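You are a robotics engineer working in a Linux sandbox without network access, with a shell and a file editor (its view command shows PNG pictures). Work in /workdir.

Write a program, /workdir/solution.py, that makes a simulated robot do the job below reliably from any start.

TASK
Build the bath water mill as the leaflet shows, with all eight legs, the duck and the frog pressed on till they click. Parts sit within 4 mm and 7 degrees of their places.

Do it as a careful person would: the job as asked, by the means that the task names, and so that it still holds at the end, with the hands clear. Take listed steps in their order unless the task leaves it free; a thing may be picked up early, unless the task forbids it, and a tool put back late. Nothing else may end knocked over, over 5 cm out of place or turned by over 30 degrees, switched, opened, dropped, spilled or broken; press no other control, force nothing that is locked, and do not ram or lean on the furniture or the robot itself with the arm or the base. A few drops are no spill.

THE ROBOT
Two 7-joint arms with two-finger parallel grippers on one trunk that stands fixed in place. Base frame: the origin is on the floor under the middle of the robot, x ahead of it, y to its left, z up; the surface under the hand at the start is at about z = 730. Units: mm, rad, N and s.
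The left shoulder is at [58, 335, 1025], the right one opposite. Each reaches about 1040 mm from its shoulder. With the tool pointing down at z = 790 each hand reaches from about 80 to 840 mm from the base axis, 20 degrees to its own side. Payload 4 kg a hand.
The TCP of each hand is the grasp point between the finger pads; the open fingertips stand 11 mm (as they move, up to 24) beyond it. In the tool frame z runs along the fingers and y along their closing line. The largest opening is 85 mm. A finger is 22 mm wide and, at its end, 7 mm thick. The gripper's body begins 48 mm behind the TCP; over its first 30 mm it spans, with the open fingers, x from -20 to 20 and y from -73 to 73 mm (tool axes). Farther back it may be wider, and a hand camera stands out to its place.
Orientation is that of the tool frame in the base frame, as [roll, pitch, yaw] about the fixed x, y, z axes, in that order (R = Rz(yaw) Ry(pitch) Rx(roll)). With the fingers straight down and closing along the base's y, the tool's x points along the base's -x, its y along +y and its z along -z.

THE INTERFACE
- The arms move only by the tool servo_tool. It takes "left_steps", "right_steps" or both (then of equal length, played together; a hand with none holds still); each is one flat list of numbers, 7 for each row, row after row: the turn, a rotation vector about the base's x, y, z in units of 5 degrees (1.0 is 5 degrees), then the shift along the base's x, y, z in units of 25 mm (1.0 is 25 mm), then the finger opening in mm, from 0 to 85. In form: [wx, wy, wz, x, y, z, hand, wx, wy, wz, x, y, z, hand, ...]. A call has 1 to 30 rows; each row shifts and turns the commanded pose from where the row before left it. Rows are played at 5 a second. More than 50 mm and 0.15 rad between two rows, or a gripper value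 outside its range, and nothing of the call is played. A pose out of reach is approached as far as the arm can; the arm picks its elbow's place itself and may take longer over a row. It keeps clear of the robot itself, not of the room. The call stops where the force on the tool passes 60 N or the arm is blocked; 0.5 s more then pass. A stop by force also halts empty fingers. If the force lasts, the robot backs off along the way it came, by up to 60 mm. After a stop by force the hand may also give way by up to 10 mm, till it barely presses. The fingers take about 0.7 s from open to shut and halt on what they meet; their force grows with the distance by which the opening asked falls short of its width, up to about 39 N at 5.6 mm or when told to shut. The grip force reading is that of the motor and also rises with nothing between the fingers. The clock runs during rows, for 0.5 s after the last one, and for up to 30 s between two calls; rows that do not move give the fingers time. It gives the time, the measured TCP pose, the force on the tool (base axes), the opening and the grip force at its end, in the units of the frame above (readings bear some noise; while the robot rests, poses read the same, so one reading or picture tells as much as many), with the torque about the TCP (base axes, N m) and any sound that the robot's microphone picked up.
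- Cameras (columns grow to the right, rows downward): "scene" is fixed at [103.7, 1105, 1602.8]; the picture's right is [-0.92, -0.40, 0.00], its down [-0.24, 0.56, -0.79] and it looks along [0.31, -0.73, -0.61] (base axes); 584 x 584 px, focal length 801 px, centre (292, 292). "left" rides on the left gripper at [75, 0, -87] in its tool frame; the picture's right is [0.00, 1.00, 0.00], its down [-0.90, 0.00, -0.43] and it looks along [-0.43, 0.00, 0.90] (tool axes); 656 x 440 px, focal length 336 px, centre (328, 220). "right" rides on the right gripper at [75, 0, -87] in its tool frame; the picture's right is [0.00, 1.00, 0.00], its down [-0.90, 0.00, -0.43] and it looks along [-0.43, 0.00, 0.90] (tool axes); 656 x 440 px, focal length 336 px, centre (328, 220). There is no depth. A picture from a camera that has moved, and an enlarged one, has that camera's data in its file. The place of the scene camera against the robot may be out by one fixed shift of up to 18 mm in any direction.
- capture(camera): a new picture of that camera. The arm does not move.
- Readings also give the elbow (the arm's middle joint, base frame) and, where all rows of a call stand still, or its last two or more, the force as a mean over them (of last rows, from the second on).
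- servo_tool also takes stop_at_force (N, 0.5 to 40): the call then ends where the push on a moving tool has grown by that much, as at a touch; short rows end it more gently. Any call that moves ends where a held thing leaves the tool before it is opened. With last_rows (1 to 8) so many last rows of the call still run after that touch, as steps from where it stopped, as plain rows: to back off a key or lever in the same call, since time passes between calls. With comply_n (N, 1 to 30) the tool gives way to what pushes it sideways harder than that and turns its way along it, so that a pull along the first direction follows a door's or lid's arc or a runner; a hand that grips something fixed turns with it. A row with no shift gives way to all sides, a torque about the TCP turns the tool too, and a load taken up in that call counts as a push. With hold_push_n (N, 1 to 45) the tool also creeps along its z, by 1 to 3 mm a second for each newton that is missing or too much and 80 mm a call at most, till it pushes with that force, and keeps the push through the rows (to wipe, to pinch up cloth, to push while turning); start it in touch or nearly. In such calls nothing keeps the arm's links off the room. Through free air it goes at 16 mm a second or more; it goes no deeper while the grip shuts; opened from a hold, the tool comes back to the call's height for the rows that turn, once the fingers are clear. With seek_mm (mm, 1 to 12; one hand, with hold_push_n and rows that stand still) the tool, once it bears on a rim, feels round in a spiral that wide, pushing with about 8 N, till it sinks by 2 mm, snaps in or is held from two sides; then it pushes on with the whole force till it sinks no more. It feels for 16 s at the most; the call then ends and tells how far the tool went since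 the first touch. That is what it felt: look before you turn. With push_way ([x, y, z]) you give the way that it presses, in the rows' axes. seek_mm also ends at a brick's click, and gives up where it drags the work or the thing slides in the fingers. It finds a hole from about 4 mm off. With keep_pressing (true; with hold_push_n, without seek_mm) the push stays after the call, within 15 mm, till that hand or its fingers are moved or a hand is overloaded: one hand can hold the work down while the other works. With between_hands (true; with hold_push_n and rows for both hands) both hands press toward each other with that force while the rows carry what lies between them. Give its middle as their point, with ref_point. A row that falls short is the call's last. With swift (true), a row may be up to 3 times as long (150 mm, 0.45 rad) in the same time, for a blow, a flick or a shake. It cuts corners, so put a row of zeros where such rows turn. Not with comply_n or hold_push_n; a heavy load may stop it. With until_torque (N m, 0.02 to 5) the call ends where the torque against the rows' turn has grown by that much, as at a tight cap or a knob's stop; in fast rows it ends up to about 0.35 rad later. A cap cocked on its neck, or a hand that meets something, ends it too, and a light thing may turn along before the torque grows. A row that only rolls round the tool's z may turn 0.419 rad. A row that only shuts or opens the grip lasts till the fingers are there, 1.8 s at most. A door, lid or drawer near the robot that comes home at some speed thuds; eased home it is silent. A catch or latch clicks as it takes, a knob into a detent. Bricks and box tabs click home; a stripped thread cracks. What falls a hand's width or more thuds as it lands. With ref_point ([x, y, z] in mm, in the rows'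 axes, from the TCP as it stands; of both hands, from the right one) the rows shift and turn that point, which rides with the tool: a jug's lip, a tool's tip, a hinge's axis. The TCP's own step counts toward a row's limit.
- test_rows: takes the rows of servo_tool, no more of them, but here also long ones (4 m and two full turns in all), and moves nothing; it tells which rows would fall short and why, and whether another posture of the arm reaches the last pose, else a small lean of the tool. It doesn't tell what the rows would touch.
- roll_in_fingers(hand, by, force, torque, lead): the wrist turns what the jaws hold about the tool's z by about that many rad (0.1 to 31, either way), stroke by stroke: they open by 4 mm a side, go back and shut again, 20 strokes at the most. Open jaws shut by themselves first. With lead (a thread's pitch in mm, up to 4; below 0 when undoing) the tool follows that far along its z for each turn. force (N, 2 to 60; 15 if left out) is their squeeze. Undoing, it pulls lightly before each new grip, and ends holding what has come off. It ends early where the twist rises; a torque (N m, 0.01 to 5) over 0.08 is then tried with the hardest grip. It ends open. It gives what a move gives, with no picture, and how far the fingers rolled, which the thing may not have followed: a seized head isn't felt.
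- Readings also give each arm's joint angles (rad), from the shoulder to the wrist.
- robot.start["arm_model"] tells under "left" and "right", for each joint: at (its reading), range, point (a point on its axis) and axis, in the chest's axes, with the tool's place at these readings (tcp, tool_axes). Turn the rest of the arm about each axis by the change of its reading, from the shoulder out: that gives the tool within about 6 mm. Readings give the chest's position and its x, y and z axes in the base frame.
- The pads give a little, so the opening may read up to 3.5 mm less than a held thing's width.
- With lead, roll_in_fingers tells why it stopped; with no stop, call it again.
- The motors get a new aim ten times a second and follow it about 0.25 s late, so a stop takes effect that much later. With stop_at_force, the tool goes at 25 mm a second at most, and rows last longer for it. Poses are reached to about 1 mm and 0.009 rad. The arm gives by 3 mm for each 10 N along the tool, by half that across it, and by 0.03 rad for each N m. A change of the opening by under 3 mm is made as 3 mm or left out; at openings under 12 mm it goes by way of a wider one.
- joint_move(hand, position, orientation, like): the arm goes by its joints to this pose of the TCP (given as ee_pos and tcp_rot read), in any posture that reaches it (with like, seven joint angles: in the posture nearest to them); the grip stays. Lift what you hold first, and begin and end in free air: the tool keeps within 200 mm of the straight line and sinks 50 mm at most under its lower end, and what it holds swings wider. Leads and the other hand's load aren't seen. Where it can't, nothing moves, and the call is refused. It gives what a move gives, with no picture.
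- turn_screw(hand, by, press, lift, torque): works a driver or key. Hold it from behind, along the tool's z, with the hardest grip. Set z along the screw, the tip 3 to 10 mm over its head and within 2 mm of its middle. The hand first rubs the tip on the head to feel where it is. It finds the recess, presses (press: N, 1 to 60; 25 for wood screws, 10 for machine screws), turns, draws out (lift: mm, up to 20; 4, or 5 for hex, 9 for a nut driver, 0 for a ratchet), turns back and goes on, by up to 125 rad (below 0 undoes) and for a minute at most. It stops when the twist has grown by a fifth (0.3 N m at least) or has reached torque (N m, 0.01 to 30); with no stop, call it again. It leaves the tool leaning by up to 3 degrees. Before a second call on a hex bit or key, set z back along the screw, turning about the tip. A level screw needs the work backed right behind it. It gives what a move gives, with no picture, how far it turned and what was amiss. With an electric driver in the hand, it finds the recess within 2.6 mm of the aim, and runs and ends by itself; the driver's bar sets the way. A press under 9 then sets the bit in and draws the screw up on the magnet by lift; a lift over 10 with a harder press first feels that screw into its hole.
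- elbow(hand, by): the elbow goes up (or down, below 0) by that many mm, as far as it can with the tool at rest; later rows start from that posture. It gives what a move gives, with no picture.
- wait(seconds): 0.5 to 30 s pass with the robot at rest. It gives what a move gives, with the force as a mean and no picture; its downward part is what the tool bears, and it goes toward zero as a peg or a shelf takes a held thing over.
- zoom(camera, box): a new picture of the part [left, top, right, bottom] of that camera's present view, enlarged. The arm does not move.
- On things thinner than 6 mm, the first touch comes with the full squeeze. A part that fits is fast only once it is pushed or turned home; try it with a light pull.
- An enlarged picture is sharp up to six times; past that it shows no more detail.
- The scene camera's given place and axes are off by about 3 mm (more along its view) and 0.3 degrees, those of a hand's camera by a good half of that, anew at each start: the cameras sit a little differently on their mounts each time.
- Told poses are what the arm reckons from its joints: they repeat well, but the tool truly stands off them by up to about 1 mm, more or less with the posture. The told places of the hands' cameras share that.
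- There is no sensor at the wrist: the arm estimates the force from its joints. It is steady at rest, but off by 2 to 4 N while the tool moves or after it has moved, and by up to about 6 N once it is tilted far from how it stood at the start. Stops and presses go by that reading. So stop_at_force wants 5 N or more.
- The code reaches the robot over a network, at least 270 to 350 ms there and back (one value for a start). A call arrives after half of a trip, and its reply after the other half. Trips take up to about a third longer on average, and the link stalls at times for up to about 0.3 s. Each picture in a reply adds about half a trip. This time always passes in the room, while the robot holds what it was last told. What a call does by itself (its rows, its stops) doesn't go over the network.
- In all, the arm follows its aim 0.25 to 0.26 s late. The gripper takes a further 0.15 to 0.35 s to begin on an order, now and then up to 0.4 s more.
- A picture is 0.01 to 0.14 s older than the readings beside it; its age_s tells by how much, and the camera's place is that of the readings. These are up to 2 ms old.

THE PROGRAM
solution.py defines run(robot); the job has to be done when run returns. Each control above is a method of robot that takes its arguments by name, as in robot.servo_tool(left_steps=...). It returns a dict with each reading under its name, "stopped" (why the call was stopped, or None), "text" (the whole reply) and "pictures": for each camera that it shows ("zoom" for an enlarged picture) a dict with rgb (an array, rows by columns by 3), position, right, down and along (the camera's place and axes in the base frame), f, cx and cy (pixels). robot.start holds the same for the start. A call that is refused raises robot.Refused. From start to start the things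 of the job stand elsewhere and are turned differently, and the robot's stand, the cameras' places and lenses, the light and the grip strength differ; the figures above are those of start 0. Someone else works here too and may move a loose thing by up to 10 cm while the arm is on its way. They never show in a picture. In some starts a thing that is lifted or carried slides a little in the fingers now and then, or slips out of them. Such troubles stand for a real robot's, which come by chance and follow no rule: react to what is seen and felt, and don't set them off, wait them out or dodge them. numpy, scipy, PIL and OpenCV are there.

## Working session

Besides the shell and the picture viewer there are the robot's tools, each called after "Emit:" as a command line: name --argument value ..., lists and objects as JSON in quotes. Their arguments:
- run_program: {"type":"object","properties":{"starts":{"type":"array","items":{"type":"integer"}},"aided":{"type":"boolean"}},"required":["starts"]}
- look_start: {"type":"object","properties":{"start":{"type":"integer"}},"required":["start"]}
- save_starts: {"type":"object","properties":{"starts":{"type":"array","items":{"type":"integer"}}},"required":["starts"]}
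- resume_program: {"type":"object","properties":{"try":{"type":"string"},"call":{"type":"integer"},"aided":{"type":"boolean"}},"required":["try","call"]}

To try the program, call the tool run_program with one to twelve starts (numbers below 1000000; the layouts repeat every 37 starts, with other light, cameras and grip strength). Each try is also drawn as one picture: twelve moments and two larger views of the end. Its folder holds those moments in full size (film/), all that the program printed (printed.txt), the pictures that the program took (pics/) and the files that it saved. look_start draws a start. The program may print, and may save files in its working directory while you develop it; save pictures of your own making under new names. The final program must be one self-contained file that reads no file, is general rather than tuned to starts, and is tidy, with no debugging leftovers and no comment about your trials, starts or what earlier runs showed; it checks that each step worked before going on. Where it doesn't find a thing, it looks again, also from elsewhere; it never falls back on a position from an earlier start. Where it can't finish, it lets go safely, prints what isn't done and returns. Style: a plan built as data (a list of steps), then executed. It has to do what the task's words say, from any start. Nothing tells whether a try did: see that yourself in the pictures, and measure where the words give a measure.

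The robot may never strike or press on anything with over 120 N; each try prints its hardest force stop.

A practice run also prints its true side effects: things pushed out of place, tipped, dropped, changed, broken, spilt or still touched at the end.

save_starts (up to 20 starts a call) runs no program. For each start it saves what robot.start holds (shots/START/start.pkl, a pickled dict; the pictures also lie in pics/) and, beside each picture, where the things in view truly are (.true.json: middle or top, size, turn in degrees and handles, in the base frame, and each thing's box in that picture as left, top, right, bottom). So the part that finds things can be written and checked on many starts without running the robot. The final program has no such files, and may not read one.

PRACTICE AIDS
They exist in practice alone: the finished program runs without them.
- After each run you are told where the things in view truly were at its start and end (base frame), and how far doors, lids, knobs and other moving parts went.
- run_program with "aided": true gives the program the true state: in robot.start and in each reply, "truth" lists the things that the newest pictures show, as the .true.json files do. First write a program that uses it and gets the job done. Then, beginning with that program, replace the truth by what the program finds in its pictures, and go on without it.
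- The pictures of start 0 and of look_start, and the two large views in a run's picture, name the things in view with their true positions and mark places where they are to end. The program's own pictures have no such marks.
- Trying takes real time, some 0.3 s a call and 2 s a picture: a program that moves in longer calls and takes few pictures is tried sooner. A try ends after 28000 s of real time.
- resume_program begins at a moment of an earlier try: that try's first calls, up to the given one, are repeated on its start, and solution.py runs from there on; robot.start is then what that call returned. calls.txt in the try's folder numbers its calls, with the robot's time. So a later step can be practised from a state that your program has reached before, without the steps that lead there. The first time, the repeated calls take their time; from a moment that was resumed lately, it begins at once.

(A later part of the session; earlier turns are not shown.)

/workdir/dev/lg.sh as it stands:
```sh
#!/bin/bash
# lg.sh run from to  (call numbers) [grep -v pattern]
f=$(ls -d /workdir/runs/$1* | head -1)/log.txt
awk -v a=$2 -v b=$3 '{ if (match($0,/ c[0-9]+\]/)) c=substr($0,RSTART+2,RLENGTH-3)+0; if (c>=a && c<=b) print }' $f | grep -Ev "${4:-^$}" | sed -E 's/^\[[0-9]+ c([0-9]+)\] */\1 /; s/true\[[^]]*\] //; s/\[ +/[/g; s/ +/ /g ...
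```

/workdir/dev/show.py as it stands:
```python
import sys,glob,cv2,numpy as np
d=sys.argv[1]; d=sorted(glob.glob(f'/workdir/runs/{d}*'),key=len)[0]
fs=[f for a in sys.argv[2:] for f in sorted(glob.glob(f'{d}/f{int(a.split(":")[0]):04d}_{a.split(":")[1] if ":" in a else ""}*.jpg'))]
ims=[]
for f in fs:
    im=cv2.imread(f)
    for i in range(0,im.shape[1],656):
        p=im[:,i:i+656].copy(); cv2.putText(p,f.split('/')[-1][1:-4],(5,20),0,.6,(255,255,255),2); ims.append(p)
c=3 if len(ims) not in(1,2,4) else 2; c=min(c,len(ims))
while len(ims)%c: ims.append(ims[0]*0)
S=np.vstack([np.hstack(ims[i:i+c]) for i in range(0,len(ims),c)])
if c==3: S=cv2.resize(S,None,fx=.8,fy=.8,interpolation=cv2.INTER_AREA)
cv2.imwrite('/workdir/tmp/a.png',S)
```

```bash
cd /workdir && dev/lg.sh 044_start327 28 240 | cut -c1-175; cd dev; python show.py 044_start327 42:watch 62:measure 63:measure 64:measure 76:check
```

```text
28 STOCK lea:[1034, 172, 860] bas:[526, 83, 744] leg:[583, 369, 736] whe:[575, -216, 743] dec:[685, -220, 764] ora:[583, -133, 772] pin:[579, -240, 773] bea:[610, 369, 74
37 inspect-refine red leg 0.93/184 mv=[-0.8 -2.1 4.6] turn=4 z=[-0.84, 0.54, 0.0] 
37 inspect-refine green leg 0.96/197 mv=[-0.8 -2 3.7] turn=6 z=[0.79, -0.61, -0.01] 
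37 inspect-refine red leg 0.94/242 mv=[-0.7 -1.4 3.5] turn=2 z=[-0.95, 0.31, 0.01] 
37 MOVE red leg: left red leg at [478.4 304 746.1] z0.0 cost 3.2 w21 gap 7.0 tilt 24 lean 65 rest None
41 watch 0.96/513 mv=[-1.1 -3.8 -0 ] rot=[0 -0 0.1] [-1 -1.7 -3.8 1.1 4.3 -0.4]
46 confirm 0.95/115 mv=[0.6 2.2 -0.3] rot=[0.2 0.5 0 ] 
52 shut 20.9 F [1.3 1 -0.9]
55 measure 0.66/109 mv=[0.1 0.1 -1.8] rot=[0.1 0.4 0.1] 
61 watch 0.96/456 mv=[0.2 0.4 -0.2] rot=[-0 -0 0] [0.5 -0.6 -1.8 -0.3 -0.7 0.4]
61 measure 0.70/160 mv=[0.2 -1.4 -0.4] rot=[-0.4 0.4 0 ] 
64 watch 0.95/453 mv=[0.3 0.4 -0.2] rot=[-0 -0 0] [0.6 -0.7 -1.9 -0.3 -0.5 0.3]
64 measure 0.69/165 mv=[0.4 -1.5 -1 ] rot=[-0.2 0.4 0 ] 
66 ! left servo_tool None heard: snap [572.5 182.9 791.8] [-4.9 6.8 20.8]
66 press 22 {} clicked=True at [572.5 182.9 791.8] F [-4.9 6.8 20.8]
68 let go at [572.4 182.8 791.8] F [-2 4.3 4.9] part [95.9 -15.4 15.6]
76 watch 0.95/458 mv=[1.1 1.1 -0.1] rot=[-0 0 0.1] [-0.1 -1.3 -2 -1.2 -1.6 0.5]
76 check 0.66/195 mv=[-0.5 -1.1 -1.8] rot=[-7 1.9 0.5] 
76 DONE red leg local [89.9 -16.2 15 ] err [5.3 7.3] todo 16 cpu 44 real 276
82 inspect-refine red leg 0.91/233 mv=[0.6 0.1 0.7] turn=4 z=[-0.84, 0.54, 0.01] 
82 MOVE red leg: left red leg at [475.4 370.5 747 ] z0.0 cost 3.6 w21 gap 10.0 tilt 25 lean 65 rest None
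86 confirm 0.96/126 mv=[2.8 1.5 -0.3] rot=[-0.8 -1.2 0 ] 
92 shut 20.9 F [0.1 2.3 0.9]
95 measure 0.95/121 mv=[0.2 0.2 -4.3] rot=[-0 -0 0.4] 
102 watch 0.71/466 mv=[-0.1 0.6 -0.4] rot=[0 0 -0] [-0.3 0.1 -1.9 0.2 0.4 -0.3]
102 measure 0.63/198 mv=[-1.6 0 -1.5] rot=[-0.1 -1 0 ] 
105 watch 0.68/450 mv=[-0 0.6 -0.4] rot=[-0 0 0] [-0.3 0 -2 0.2 0.9 -0.6]
105 measure 0.60/198 mv=[-1.5 -0 -1.4] rot=[-0 -1.1 -0 ] 
108 watch 0.67/451 mv=[-0 0.6 -0.4] rot=[-0 0 0] [-0.3 -0 -2.2 0.2 0.8 -0.5]
108 measure 0.62/199 mv=[-1.5 -0.1 -1.9] rot=[-0 -0.9 -0 ] 
111 watch 0.69/450 mv=[-0 0.6 -0.4] rot=[-0 0 -0] [-0.3 -0.1 -2.3 0.2 0.8 -0.5]
111 measure 0.61/203 mv=[-1.2 -0.2 -1.6] rot=[-0.1 -1 -0 ] 
114 watch 0.66/450 mv=[-0.1 0.7 -0.4] rot=[-0 0 0] [-0.4 0 -2.1 0.2 0.8 -0.6]
114 measure 0.60/197 mv=[-1.4 0 -1.8] rot=[0.1 -1 -0 ] 
117 watch 0.68/450 mv=[-0 0.6 -0.4] rot=[-0 0 0] [-0.2 0 -2 0.2 1 -0.7]
117 measure 0.61/198 mv=[-1.4 -0.2 -2 ] rot=[0.1 -1.1 -0 ] 
118 ! left servo_tool touch row 10 [492.4 -23.1 810.6] [1.7 1.9 3.6]
119 press 10 {} clicked=False at [492.3 -23.4 810.5] F [1.4 2.3 9.2]
120 ! left servo_tool stopped in row 9 (left hand): it sank and bears again, or is held from the left tool went since the first touch: [1.0, 4.5, -9.6] [493.1 -18.8 801 ]
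120 press 10 {'seek_mm': 2.5} clicked=False at [493.1 -18.8 801 ] F [-0.1 2.4 3.1]
121 ! left servo_tool None heard: snap [492.9 -18.6 799.3] [-3 5.5 21.7]
121 press 22 {} clicked=True at [492.9 -18.6 799.3] F [-3 5.5 21.7]
123 let go at [493.1 -18.4 799.6] F [-0.3 3.9 3.6] part [-89.9 -15.5 11.8]
131 watch 0.79/430 mv=[-0.7 0.9 -0.3] rot=[-0 0.1 0.1] [2.1 2 -1.8 0.8 -0 -0.2]
131 check 0.84/182 mv=[0.4 1.8 -2.1] rot=[-0 -0.8 -0.4] 
131 DONE red leg local [-93.1 -16.2 14.4] err [2.8 0.8] todo 15 cpu 59 real 452
139 inspect-refine red leg 0.96/247 mv=[-1.5 -1.5 4.5] turn=2 z=[-0.47, 0.88, -0.01] 
139 MOVE red leg: left red leg at [414.4 273 738.4] z-0.0 cost 3.0 w21 gap 10.0 tilt 35 lean 55 rest None
144 confirm 0.95/127 mv=[3 -0.3 -0.2] rot=[-0.4 -0.1 0.1] 
150 shut 20.9 F [-0.5 1.7 1.1]
153 measure 0.81/97 mv=[0.6 -0.4 -3.6] rot=[0.2 0.1 -0.1] 
159 watch 0.74/657 mv=[-0.9 -0.2 -0.2] rot=[-0 -0 0.1] [-2.6 -1.7 -1.6 0.9 1.4 -0.7]
159 measure 0.62/173 mv=[0.3 0.5 1.1] rot=[0.3 0.2 0 ] 
162 watch 0.74/621 mv=[-0.9 -0.4 -0.1] rot=[-0 -0 0.1] [-2.6 -1.9 -1.3 0.9 1.7 -0.8]
162 measure 0.74/155 mv=[-0.1 0.7 0.7] rot=[0 -0.1 0 ] 
165 watch 0.73/617 mv=[-0.8 -0.3 -0.1] rot=[-0 -0 0.1] [-2.3 -1.6 -1.2 0.9 1.6 -0.8]
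165 measure 0.67/171 mv=[0.1 0.5 0.6] rot=[-0.1 -0.2 0 ] 
166 ! left servo_tool touch row 10 [511.7 202.5 798.8] [-0.7 1.8 1.5]
167 press 10 {} clicked=False at [511.8 202.7 798.7] F [-2.4 2.9 11.1]
168 ! left servo_tool stopped in row 9 (left hand): it sank and bears again, or is held from the left tool went since the first touch: [-0.2, 4.9, -9.8] [511.6 207.6 789 
168 press 10 {'seek_mm': 2.5} clicked=False at [511.6 207.6 789 ] F [-0.7 0 1 ]
169 ! left servo_tool None heard: snap [511.6 207.3 787.4] [-3.2 3.6 21.4]
169 press 22 {} clicked=True at [511.6 207.3 787.4] F [-3.2 3.6 21.4]
171 let go at [511.7 206.8 787.6] F [-0.1 0.6 4 ] part [98.2 56.7 14.2]
179 watch 0.80/615 mv=[-2.2 3 -0.6] rot=[-0 0.1 0.1] [-1.4 -6 -2.9 2.3 -2.9 0.5]
179 check 0.85/187 mv=[0.5 2.5 -2.3] rot=[-0.5 0.1 1 ] 
179 DONE red leg local [97.3 56.3 14.2] err [3.3 0.5] todo 14 cpu 65 real 499
186 inspect-refine red leg 0.95/150 mv=[0.3 1.5 3.6] turn=1 z=[-0.93, -0.38, 0.0] 
186 MOVE red leg: left red leg at [496.8 442.1 744.3] z0.0 cost 3.5 w21 gap 10.0 tilt 25 lean 65 rest None
189 confirm 0.96/116 mv=[1.6 -0.3 0 ] rot=[-0.6 1.3 -0.1] 
195 shut 20.9 F [1 1.6 0.8]
198 measure 0.80/118 mv=[1 -0.1 -1.6] rot=[0.2 -0.6 0.2] 
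204 watch 0.63/752 mv=[0.1 0.6 -0.3] rot=[0 0 0.1] [1 1 -2.4 0.1 1.2 -0.9]
204 measure 0.41/171 mv=[0.9 1.4 -0.8] rot=[-1 0.4 0 ] 
207 watch 0.62/750 mv=[0.2 0.6 -0.3] rot=[-0 0 0.1] [1.1 0.9 -2.4 0.1 1.3 -0.9]
207 measure 0.43/165 mv=[0.6 1.1 -1.3] rot=[-0.9 0.5 0 ] 
208 ! left servo_tool touch row 10 [429 -13 778.9] [1.2 0.7 4.3]
209 press 10 {} clicked=False at [428.8 -13 778.5] F [0.5 1.2 10 ]
210 ! left servo_tool stopped in row 9 (left hand): it sank and bears again, or is held from the left tool went since the first touch: [-3.6, -0.1, -10.6] [424.9 -13.2 76
210 press 10 {'seek_mm': 2.5} clicked=False at [424.9 -13.2 768 ] F [0.4 0.7 2.3]
211 press 22 {} clicked=False at [425 -13.6 767.6] F [-2.7 4.3 21.7]
212 press 28 {} clicked=False at [425.4 -14 767.4] F [-3.9 5.2 27.6]
213 press 34 {} clicked=False at [425.6 -14.1 767.3] F [-4.2 4.7 33.1]
218 watch 0.61/752 mv=[0.2 0.6 -0.3] rot=[-0 0 0.1] [1.1 0.9 -2.3 0.1 1.6 -1.2]
218 measure 0.41/165 mv=[1 1.5 -1.3] rot=[-0.9 0.7 0 ] 
221 watch 0.63/748 mv=[0.2 0.7 -0.3] rot=[-0 0 0.1] [1.1 0.9 -2.3 0.1 1.8 -1.3]
221 measure 0.42/168 mv=[1.1 1.3 -1.3] rot=[-1 0.7 0 ] 
222 ! left servo_tool touch row 10 [429.3 -10.5 778.5] [1.3 2.2 2.3]
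223 press 10 {} clicked=False at [429.3 -10.7 778.3] F [-0.2 3 9.7]
224 ! left servo_tool stopped in row 9 (left hand): it sank and bears again, or is held from the left tool went since the first touch: [-4.1, 0.3, -10.4] [425 -10.4 767.9
224 press 10 {'seek_mm': 3.5} clicked=False at [425 -10.4 767.9] F [1.1 0.3 4.3]
225 press 22 {} clicked=False at [425.1 -10.8 767.4] F [-3.9 3.5 22 ]
226 press 28 {} clicked=False at [425.4 -11 767.2] F [-4.9 4.4 27.7]
227 press 34 {} clicked=False at [425.5 -11.1 767.2] F [-5 4.1 33 ]
232 watch 0.61/753 mv=[0.2 0.6 -0.3] rot=[-0 0 0.1] [1.1 0.8 -2.2 0.1 1.9 -1.3]
232 measure 0.42/167 mv=[1 1.3 -1.2] rot=[-0.9 0.8 0 ] 
235 watch 0.61/750 mv=[0.2 0.6 -0.3] rot=[-0 0 0.1] [1 0.9 -2.2 0.1 1.8 -1.3]
235 measure 0.42/168 mv=[0.8 1.4 -0.9] rot=[-1 0.7 0 ] 
236 ! left servo_tool touch row 11 [430.8 -8.7 778.4] [1.9 2.1 3.5]
237 press 10 {} clicked=False at [430.8 -8.9 778.5] F [0.9 0.9 9.6]
238 ! left servo_tool stopped in row 9 (left hand): it sank and bears again, or is held from the left tool went since the first touch: [-2.7, -1.1, -10.7] [428.1 -9.8 767
238 press 10 {'seek_mm': 4.5} clicked=False at [428.1 -9.8 767.8] F [0.5 1.6 3.1]
239 press 22 {} clicked=False at [428.3 -10.3 767.4] F [-3.1 4.2 20.9]
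240 press 28 {} clicked=False at [428.5 -10.5 767.3] F [-4.4 5.5 28.6]
```

```bash
cd /workdir/dev; python show.py 044_start327 76:check 117:watch 207:watch; sed -n '/^def camera_mount/,$p' ../src/30_vision.py; sed -n '205,272p' ../src/60_bench.py
```

```text
def camera_mount(picture):
    """Where a hand camera truly sits in the tool frame, from how it sees its own open finger pads."""
    solids = []
    for side in (-1, 1):
        solids += [(DARK, pad_corners((side * 42.5, side * 49), 10.7) + (0.3, 0, 0)),
                   (-DARK, grid((-10, 10), (side * 46.5, side * 57.5), (-45, 6))),
                   (-DARK, grid((-20, 20), (side * 38.5, side * 57.5), (-45, -24)))]
    found = fit(Shape(solids), pose(), [View(picture, MOUNT, wood_gain([picture]), dark=0.58)],
                spread=(0.01, 0.01, 0.01, 3, 3, 3), reaches=(5, 3, 2, 1, 0.8, 0.8), slack=0.01, depth=0)
    return shifted(MOUNT, -found.pose[:3, 3])


            self.choose_posts()
            if all(t.pose is not None for t in self.things if t.kind in HANDLING):
                return

    def inspect(self, thing, hand=None):
        """Looks closely at a loose thing and its neighbours from two sides."""
        middle, views = thing.middle, []
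        hand = hand or self.hands[int(middle[1] < 0)]
        tools = viewpoints(middle, thing.shape.reach + np.array([190, 280]), (26, 38))
        sights = (tools @ MOUNT)[:, :3, 3] - middle
        rays = middle + unit(sights)[:, None] * np.arange(20, 200, 6)[:, None]
        cost = 4 * (self.relief(thing).height(rays) > rays[..., 2]).any(1) + np.linalg.norm(sights, axis=1) / 40
        for _ in range(2):
            k = self.face(hand, tools, cost)
            views.append(hand.view(middle, thing.shape.reach + 35))
            cost += np.interp(angle(sights, sights[k]), (0, 44, 45), (12, 3, 0))
        near = sorted((t for t in self.loose() if np.linalg.norm(t.middle - middle) < thing.shape.reach + 35),
                      key=lambda t: t is thing)
        for each in near:
            found = refine(each.kind, each.pose, views, self.known(each))
            if found.share > 0.6 * each.kind.sure and found.count > 40:
                each.pose = found.pose
            elif each is thing:
                thing.pose = None
                raise Mishap(f'the {thing.kind.name} is not where it was')

    def watch(self, hand):
        """The mill as this hand's camera and that of the other, at its post, see it; both views are brought into
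        line. While the hand is empty it has the better view, and sets the other camera's bias."""
        mill, observer = self.built(), hand.other
        middle = self.base.middle + (max(t.middle[2] for t in mill) - TABLE + 25) / 2 * EZ
        views = [hand.view(), observer.view(middle, 145)]
        views[1].shift(0 if observer.bias is None else observer.bias)
        rigid = [t for t in mill if t.step is None or t.step.clicks]
        shape, others = joined([(t.shape, inverse(self.base.pose) @ t.pose) for t in rigid]), self.known(*rigid)
        start = shifted(self.base.pose, (TABLE - self.base.pose[2, 3]) * EZ)
        found = fit(shape, start, views[1:], others, FLAT)
        if hand.held is None:
            slack, depth = (0.5, 3 if observer.bias is None else 1), 0.012
        else:
            slack, depth = (0.7, 0.4), 0.004
        found = fit(shape, found.pose, views, others, FLAT, COARSE[1:], slack=slack, depth=depth)
        if found.share < 0.45:
            raise Lost('the mill is not where it was')
        aside = found.drifts[0] * (1, 1, 0)  # the mill's height is known better than any view tells it
        views[1].shift(aside - found.drifts[1])
        for view, doubt in zip(views, found.doubts):
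            view.doubt = doubt + 0.15 ** 2 * np.eye(3)
        if hand.held is None:
            observer.bias = (0 if observer.bias is None else observer.bias) + aside - found.drifts[1]
        self.put_mill(shifted(found.pose, aside))
        return views

    def face(self, hand, tools, extra=0):
        """Goes to the handiest of some viewpoints; tells which."""
        cost, swivel = hand.ease(tools, 0)
        cost += np.where(self.relief().clearance(shifted(tools, -25 * EZ), hand_skin(WIDE)) > 4, extra, np.inf)
        postures = hand.chain.postures(tools)[0][np.arange(len(tools)), swivel]
        k = np.argmin(cost + 0.6 * np.abs(postures - hand.posture).max(1))
        self.park(hand.other)
        self.travel(hand, tools[k])
        return k

    def look_at_mill(self, hand):
        self.face(hand, viewpoints(self.base.middle + 30 * EZ, (290, 350), (15, 30)))
        return self.watch(hand)
```

View /workdir/tmp/a.png

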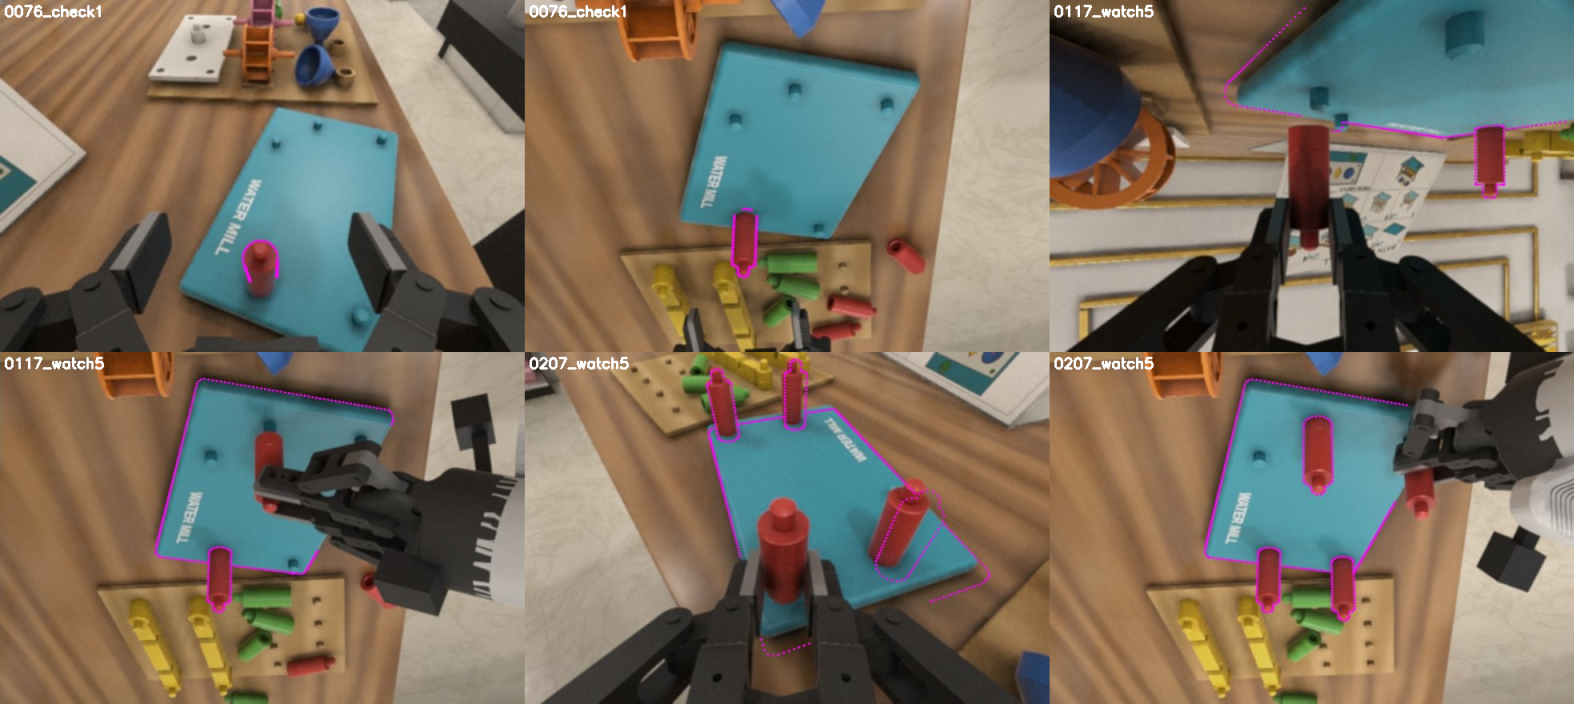

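```bash
cd /workdir && ls && wc -l src/* && cat build.sh && ls runs | tail -15
```

```text
build.sh
dev
old
ortho.py
pics
runs
sheet.py
shots
solution.py
src
start0
stats.py
tmp
   100 src/10_geom.py
   179 src/20_shapes.py
   246 src/30_vision.py
    63 src/33_kinds.py
   196 src/35_search.py
    71 src/40_chain.py
    78 src/42_relief.py
   163 src/44_grasps.py
   187 src/46_hand.py
   137 src/50_planner.py
   272 src/60_bench.py
   430 src/70_job.py
  2122 total
#!/bin/bash
# build.sh [dev [extra.py]]
cd /workdir
python - "$@" <<'P'
import glob,sys
s=''.join(open(f).read().rstrip('\n')+'\n\n\n' for f in sorted(glob.glob('src/*.py'))).rstrip('\n')+'\n'
if len(sys.argv)>1:
    for f in sys.argv[2:]: s+=open(f).read()
    s+=open('dev/footer.py').read()
open('solution.py','w').write(s); compile(s,'solution.py','exec'); print(s.count('\n'),'lines')
P
042_start22
042_start25
043_start12
044_start313
044_start314
044_start315
044_start317
044_start318
044_start320
044_start321
044_start323
044_start324
044_start326
044_start327
044_start329
```

```bash
cd /workdir && cat src/30_vision.py
```

```text
# ---------------------------------------------------------------- pictures

WOOD_RGB = np.array([132.0, 98.0, 69.0])
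HUES = [  # colour, hue from, hue to, least saturation
    (WOOD, 12, 31, 0.25), (TAN, 31, 42, 0.33), (RED, -4, 12, 0.4), (PINK, -50, -4, 0.2), (ORANGE, 13, 31, 0.67),
    (YELLOW, 37, 62, 0.67), (YELLOW, 41.5, 62, 0.52), (YELLOW, 43, 55, 0.43), (GREEN, 68, 145, 0.25),
    (TEAL, 168, 203, 0.25), (BLUE, 207, 250, 0.28), (RUST, 12, 20, 0.58)]
PAINTS = (RED, PINK, ORANGE, YELLOW, GREEN, TEAL, BLUE, RUST)
PASSES_FOR = np.eye(13, dtype=bool)  # rust is red that mirrors the wood, or orange in the shade
PASSES_FOR[RUST, [RED, ORANGE]] = True
MOUNT = pose((75, 0, -87.3), np.array([[0, 1, 0], [-0.9026, 0, -0.4304], [-0.4304, 0, 0.9026]]).T)
Silhouette = namedtuple('Silhouette', 'colour corners normals offsets box faces')
Fit = namedtuple('Fit', 'pose share count drifts doubts', defaults=((), ()))


def wood_gain(pictures):
    """Channel gains that give the table top its usual colour."""
    rgb = np.concatenate([cv2.blur(p['rgb'], (5, 5))[::4, ::4].reshape(-1, 3) for p in pictures]).astype('f4')
    h, s, v = cv2.cvtColor(rgb[None] / 255, cv2.COLOR_RGB2HSV)[0].T
    wood = (h > 10) & (h < 48) & (s > 0.25) & (s < 0.67) & (v > 0.15)
    if wood.sum() < 200:
        return np.ones(3)
    return WOOD_RGB / rgb[wood & (h < np.percentile(h[wood], 70))].mean(0)


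def camera_of(picture):
    return pose(picture['position'], np.array([picture[k] for k in ('right', 'down', 'along')], float).T)


class View:
    """One picture with its camera, and a colour class for each pixel. DARK means hidden, as by a finger."""

    def __init__(self, picture, camera, gain, dark=0.5):
        self.camera, self.f, self.centre = camera, picture['f'], np.array([picture['cx'], picture['cy']]) - 0.5
        self.rgb = cv2.GaussianBlur(picture['rgb'].astype('f4') * gain.astype('f4'), (0, 0), 0.7)
        self.size = np.array(self.rgb.shape[1::-1])
        h, s, v = cv2.split(cv2.cvtColor(self.rgb / 255, cv2.COLOR_RGB2HSV))
        h = (h + 90) % 360 - 90
        label = np.zeros(h.shape, 'u1')
        for colour, low, high, least in HUES:
            label[(h >= low) & (h < high) & (s > least)] = colour
        label[(s < 0.24) & (v > 0.5)] = WHITE
        grey = ((s < 0.3) & (v < dark) & ~np.isin(label, PAINTS)) | (v < 0.06)
        label[cv2.morphologyEx(grey.astype('u1'), cv2.MORPH_OPEN, np.ones((5, 5), 'u1')) > 0] = DARK
        self.label = np.pad(label, 1, constant_values=DARK)
        self.known, self.hands, self.doubt = {}, [], None

    def shift(self, by):
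        self.camera, self.known = shifted(self.camera, by), {}

    def pixels(self, local):
        return local[..., :2] * (self.f / np.maximum(local[..., 2:], 1e-3)) + self.centre

    def classes(self, uv):
        i = np.clip(uv + 1.5, 0, self.size + 1).astype(int)
        return self.label[i[..., 1], i[..., 0]]

    def at(self, points):
        return self.classes(self.pixels(apply(inverse(self.camera), points)))

    def covers(self, things):
        """The silhouettes of the hands and of these things, which may hide others."""
        keys = [(id(t.shape), t.pose.tobytes()) for t in things]
        for key, thing in zip(keys, things):
                self.known[key] = silhouettes(thing.shape.solids, thing.pose, self)
        return self.hands + [s for key in keys for s in self.known[key]]


def before_camera(local, near=15.0):
    """Cuts a convex solid at the camera's near plane."""
    front = local[:, 2] > near
    if front.all() or not front.any():
        return local[front]
    a, b = local[front][:, None], local[~front][None]
    cut = a + (b - a) * (a[..., 2:] - near) / (a[..., 2:] - b[..., 2:])
    return np.concatenate([local[front], cut.reshape(-1, 3)])


def silhouette(view, colour, local, faces=None):
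    """A convex solid's outline: its corners (camera frame) and the outward normals and offsets of its sides."""
    uv = view.pixels(local)
    order = cv2.convexHull(uv.astype('f4'), returnPoints=False)[:, 0]
    side = uv[np.roll(order, -1)] - uv[order]
    normals = unit(side[:, ::-1] * (1, -1))
    return Silhouette(colour, local[order], normals, np.sum(normals * uv[order], 1), (uv.min(0), uv.max(0)), faces)


def silhouettes(solids, where, view):
    to_camera, found = inverse(view.camera) @ where, []
    for part in solids:
        part = moved(part, to_camera)
        local = before_camera(part.corners)
        if len(local) > 2:
            found.append(silhouette(view, part.colour, local, part.planes[part.planes[:, 3] > 0]))
    return [s for s in found if (s.box[1] > 0).all() and (s.box[0] < view.size).all()]


def along(outer, spacing):
    """Evenly spaced points on a silhouette, with its normals there."""
    side = np.roll(outer.corners, -1, 0) - outer.corners
    length = np.linalg.norm(side, axis=1) + 1e-9
    ends = np.cumsum(length)
    at = np.arange(spacing / 2, ends[-1], spacing)
    i = np.searchsorted(ends, at)
    return outer.corners[i] + side[i] * (1 - (ends[i] - at) / length[i])[:, None], outer.normals[i]


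def uncovered(view, local, normal, colours, covers, alike=True):
    """Which outline points are neither behind a cover nor (with alike) against one of their own colour."""
    uv = view.pixels(local) + 2 * normal
    keep = np.all((uv > 5) & (uv < view.size - 6), 1)
    keep &= (view.classes(uv + normal) != DARK) | ((colours == WHITE) & (view.classes(uv - 5 * normal) != DARK))
    if not covers:
        return keep
    boxes = np.array([c.box for c in covers])
    near = np.all((uv > boxes[:, :1] - 2) & (uv < boxes[:, 1:] + 2), -1)
    for k in np.flatnonzero((near & keep).any(1)):
        cover, test = covers[k], np.flatnonzero(near[k] & keep)
        outside = (uv[test] @ cover.normals.T - cover.offsets).max(1, initial=-1)
        same = (colours[test] == abs(cover.colour)) & alike
        keep[test[same & (outside < 0)]] = False
        test = test[~same & (outside < 1)]
        if len(test):
            keep[test] = (local[test] @ cover.faces[:, :3].T + cover.faces[:, 3]).max(1, initial=-9) > -0.3
    return keep


def outline(shape, where, view, covers=()):
    """The visible points of a shape's outline: camera-frame points, outward normals in the picture, colours."""
    spacing = np.clip(shape.reach / 22, 1.2, 3.0)
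    own = silhouettes(shape.solids, where, view)
    found = [(*along(s, spacing), s.colour) for s in own if s.colour > 0]
    if not found:
        return np.zeros((0, 3)), np.zeros((0, 2)), np.zeros(0, int)
    local, normal = np.concatenate([f[0] for f in found]), np.concatenate([f[1] for f in found])
    colours = np.concatenate([np.full(len(f[0]), f[2]) for f in found])
    covers = own + list(covers)
    keep = uncovered(view, local, normal, colours, covers)
    pieces = [(local[keep], normal[keep], colours[keep])]
    to_camera = inverse(view.camera) @ where
    for colour, top, bottom in shape.holes:
        top, bottom = apply(to_camera, top), apply(to_camera, bottom)
        if min(top[:, 2].min(), bottom[:, 2].min()) > 15:
            rim, out = along(silhouette(view, colour, top), spacing / 2)
            far = silhouette(view, colour, bottom)
            colours = np.full(len(rim), colour)
            keep = ((view.pixels(rim) - 2 * out) @ far.normals.T - far.offsets).max(1) < -2
            keep &= uncovered(view, rim, -out, colours, covers, alike=False)
            pieces.append((rim[keep], -out[keep], colours[keep]))
    return [np.concatenate(column) for column in zip(*pieces)]


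def find_edges(view, uv, normal, colours, reach):
    """How many pixels outward the colour's edge lies from each point (NaN: none within reach)."""
    t = np.arange(-reach - 3, reach + 4)
    seen = view.classes(uv[:, None] + t[:, None] * normal[:, None])
    inside = np.cumsum(PASSES_FOR[seen, colours[:, None]], 1)
    inside = np.pad(inside, ((0, 0), (1, 0)))
    step = (2 * inside[:, 3:-3] - inside[:, :-6] - inside[:, 6:]) / 3
    at = t[2:-3] + 0.5
    best = np.argmax(np.where(step > 0.6, step - 0.6 * np.abs(at) / reach, -9), 1)
    rows = np.arange(len(uv))
    valid = (step[rows, best] > 0.6) & ((seen[rows, best + 5] != DARK) | (colours == WHITE))
    fine = at[best][:, None] + np.arange(-3, 3.1, 0.5)
    spots = (uv[:, None] + fine[..., None] * normal[:, None]).astype('f4')
    rgb = cv2.remap(view.rgb, spots[..., 0], spots[..., 1], cv2.INTER_LINEAR, borderMode=cv2.BORDER_REPLICATE)
    way = unit(rgb[:, :2].mean(1) - rgb[:, -2:].mean(1))
    slope = np.maximum(np.sum((rgb[:, :-2] - rgb[:, 2:]) * way[:, None], -1), 0)
    slope = np.maximum(slope - 0.35 * slope.max(1, keepdims=True), 0) + 1e-6
    return np.where(valid, np.sum(slope * fine[:, 1:-1], 1) / slope.sum(1), np.nan)


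def edge_terms(shape, where, view, covers, reach_mm):
    """The outline's misses in mm, their derivatives by a turn and a shift, pixel sizes, and its point count."""
    local, normal, colours = outline(shape, where, view, covers)
    if len(local) == 0:
        return np.zeros(0), np.zeros((0, 6)), np.zeros(0), 0
    scale = local[:, 2] / view.f
    reach = int(np.clip(reach_mm / np.median(scale), 2.5, 70))
    miss = find_edges(view, view.pixels(local), normal, colours, reach) * scale
    ok = ~np.isnan(miss)
    local, normal = local[ok], normal[ok]
    way = np.c_[normal, -np.sum(normal * local[:, :2], 1) / local[:, 2]] @ view.camera[:3, :3].T
    arm = apply(view.camera, local) - point(where, shape.middle)
    return miss[ok], np.c_[np.cross(arm, way), way], scale[ok], len(ok)


COARSE = (9, 6, 4, 2.5, 1.5, 1, 0.8)
FREE = (30, 30, 30, 30, 30, 30)
LEVEL = (0.5, 0.5, 30, 30, 30, 30)
FLAT = (0.1, 0.1, 20, 30, 30, 0.3)


def fit(shape, start, views, others=(), spread=FREE, reaches=COARSE, axes=np.eye(3), slack=0.8, depth=0.012):
    """Moves a shape until its outline lies on its colours' edges; tells which share of the outline then does.

    spread: how far (degrees about, mm along the axes) it is expected to be from the start.
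    reaches: within how many mm each round looks for the edges.
    slack, depth: how far each view may be out, in mm (unless it has a doubt of its own) and along its sight, as a
    share of the distance. These drifts are estimated along with the pose; doubts are their covariances.
    """
    where, axes = start, np.kron(np.eye(2), axes)
    stiff = axes @ np.diag(1 / (np.array(spread) * np.repeat([np.pi / 180, 1], 3)) ** 2) @ axes.T
    covers = [v.covers(others) for v in views]
    sights = [depth * (point(start, shape.middle) - v.camera[:3, 3]) for v in views]
    firm = [np.linalg.inv((mm ** 2 * np.eye(3) if v.doubt is None else v.doubt) + np.outer(s, s))
            for v, s, mm in zip(views, sights, np.broadcast_to(slack, len(views)))]
    drifts = np.zeros((len(views), 3))
    for reach in reaches:
        terms = [edge_terms(shape, shifted(where, d), v, c, reach) for v, c, d in zip(views, covers, drifts)]
        terms = [(miss + slope[:, 3:] @ d, slope, scale, n) for (miss, slope, scale, n), d in zip(terms, drifts)]
        off = np.r_[log_rot(start[:3, :3] @ where[:3, :3].T), point(start, shape.middle) - point(where, shape.middle)]
        move = np.zeros(6)
        for band in (1.0, 0.25, 0.1):
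            lhs, rhs, parts = stiff, stiff @ off, []
            for (miss, slope, scale, _), drift, hold in zip(terms, drifts, firm):
                rest = miss - slope @ move - slope[:, 3:] @ drift
                noise = 0.5 * scale + 0.06
                weight = 1 / (1 + (rest / np.maximum(band * reach, noise)) ** 2) ** 2
                weight /= 4 * noise ** 2 + (0.4 * max(reach - 1.5, 0)) ** 2
                h, g = slope.T @ (slope * weight[:, None]), slope.T @ (weight * miss)
                give = np.linalg.inv(h[3:, 3:] + hold)
                lhs, rhs = lhs + h - h[:, 3:] @ give @ h[3:], rhs + g - h[:, 3:] @ give @ g[3:]
                parts.append((give, h, g))
            move = np.linalg.solve(lhs, rhs)
            drifts = [give @ (g[3:] - h[3:] @ move) for give, h, g in parts]
        where = shifted(turned(where, exp_rot(move[:3]), point(where, shape.middle)), move[3:])
    hits = sum(np.sum(np.abs(miss - slope @ move - slope[:, 3:] @ d) < np.maximum(0.6, 0.9 * scale))
               for (miss, slope, scale, _), d in zip(terms, drifts))
    count = sum(t[3] for t in terms)
    return Fit(where, hits / (count + 5), count, drifts, [give for give, _, _ in parts])


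def camera_mount(picture):
    """Where a hand camera truly sits in the tool frame, from how it sees its own open finger pads."""
    solids = []
    for side in (-1, 1):
        solids += [(DARK, pad_corners((side * 42.5, side * 49), 10.7) + (0.3, 0, 0)),
                   (-DARK, grid((-10, 10), (side * 46.5, side * 57.5), (-45, 6))),
                   (-DARK, grid((-20, 20), (side * 38.5, side * 57.5), (-45, -24)))]
    found = fit(Shape(solids), pose(), [View(picture, MOUNT, wood_gain([picture]), dark=0.58)],
                spread=(0.01, 0.01, 0.01, 3, 3, 3), reaches=(5, 3, 2, 1, 0.8, 0.8), slack=0.01, depth=0)
    return shifted(MOUNT, -found.pose[:3, 3])
```

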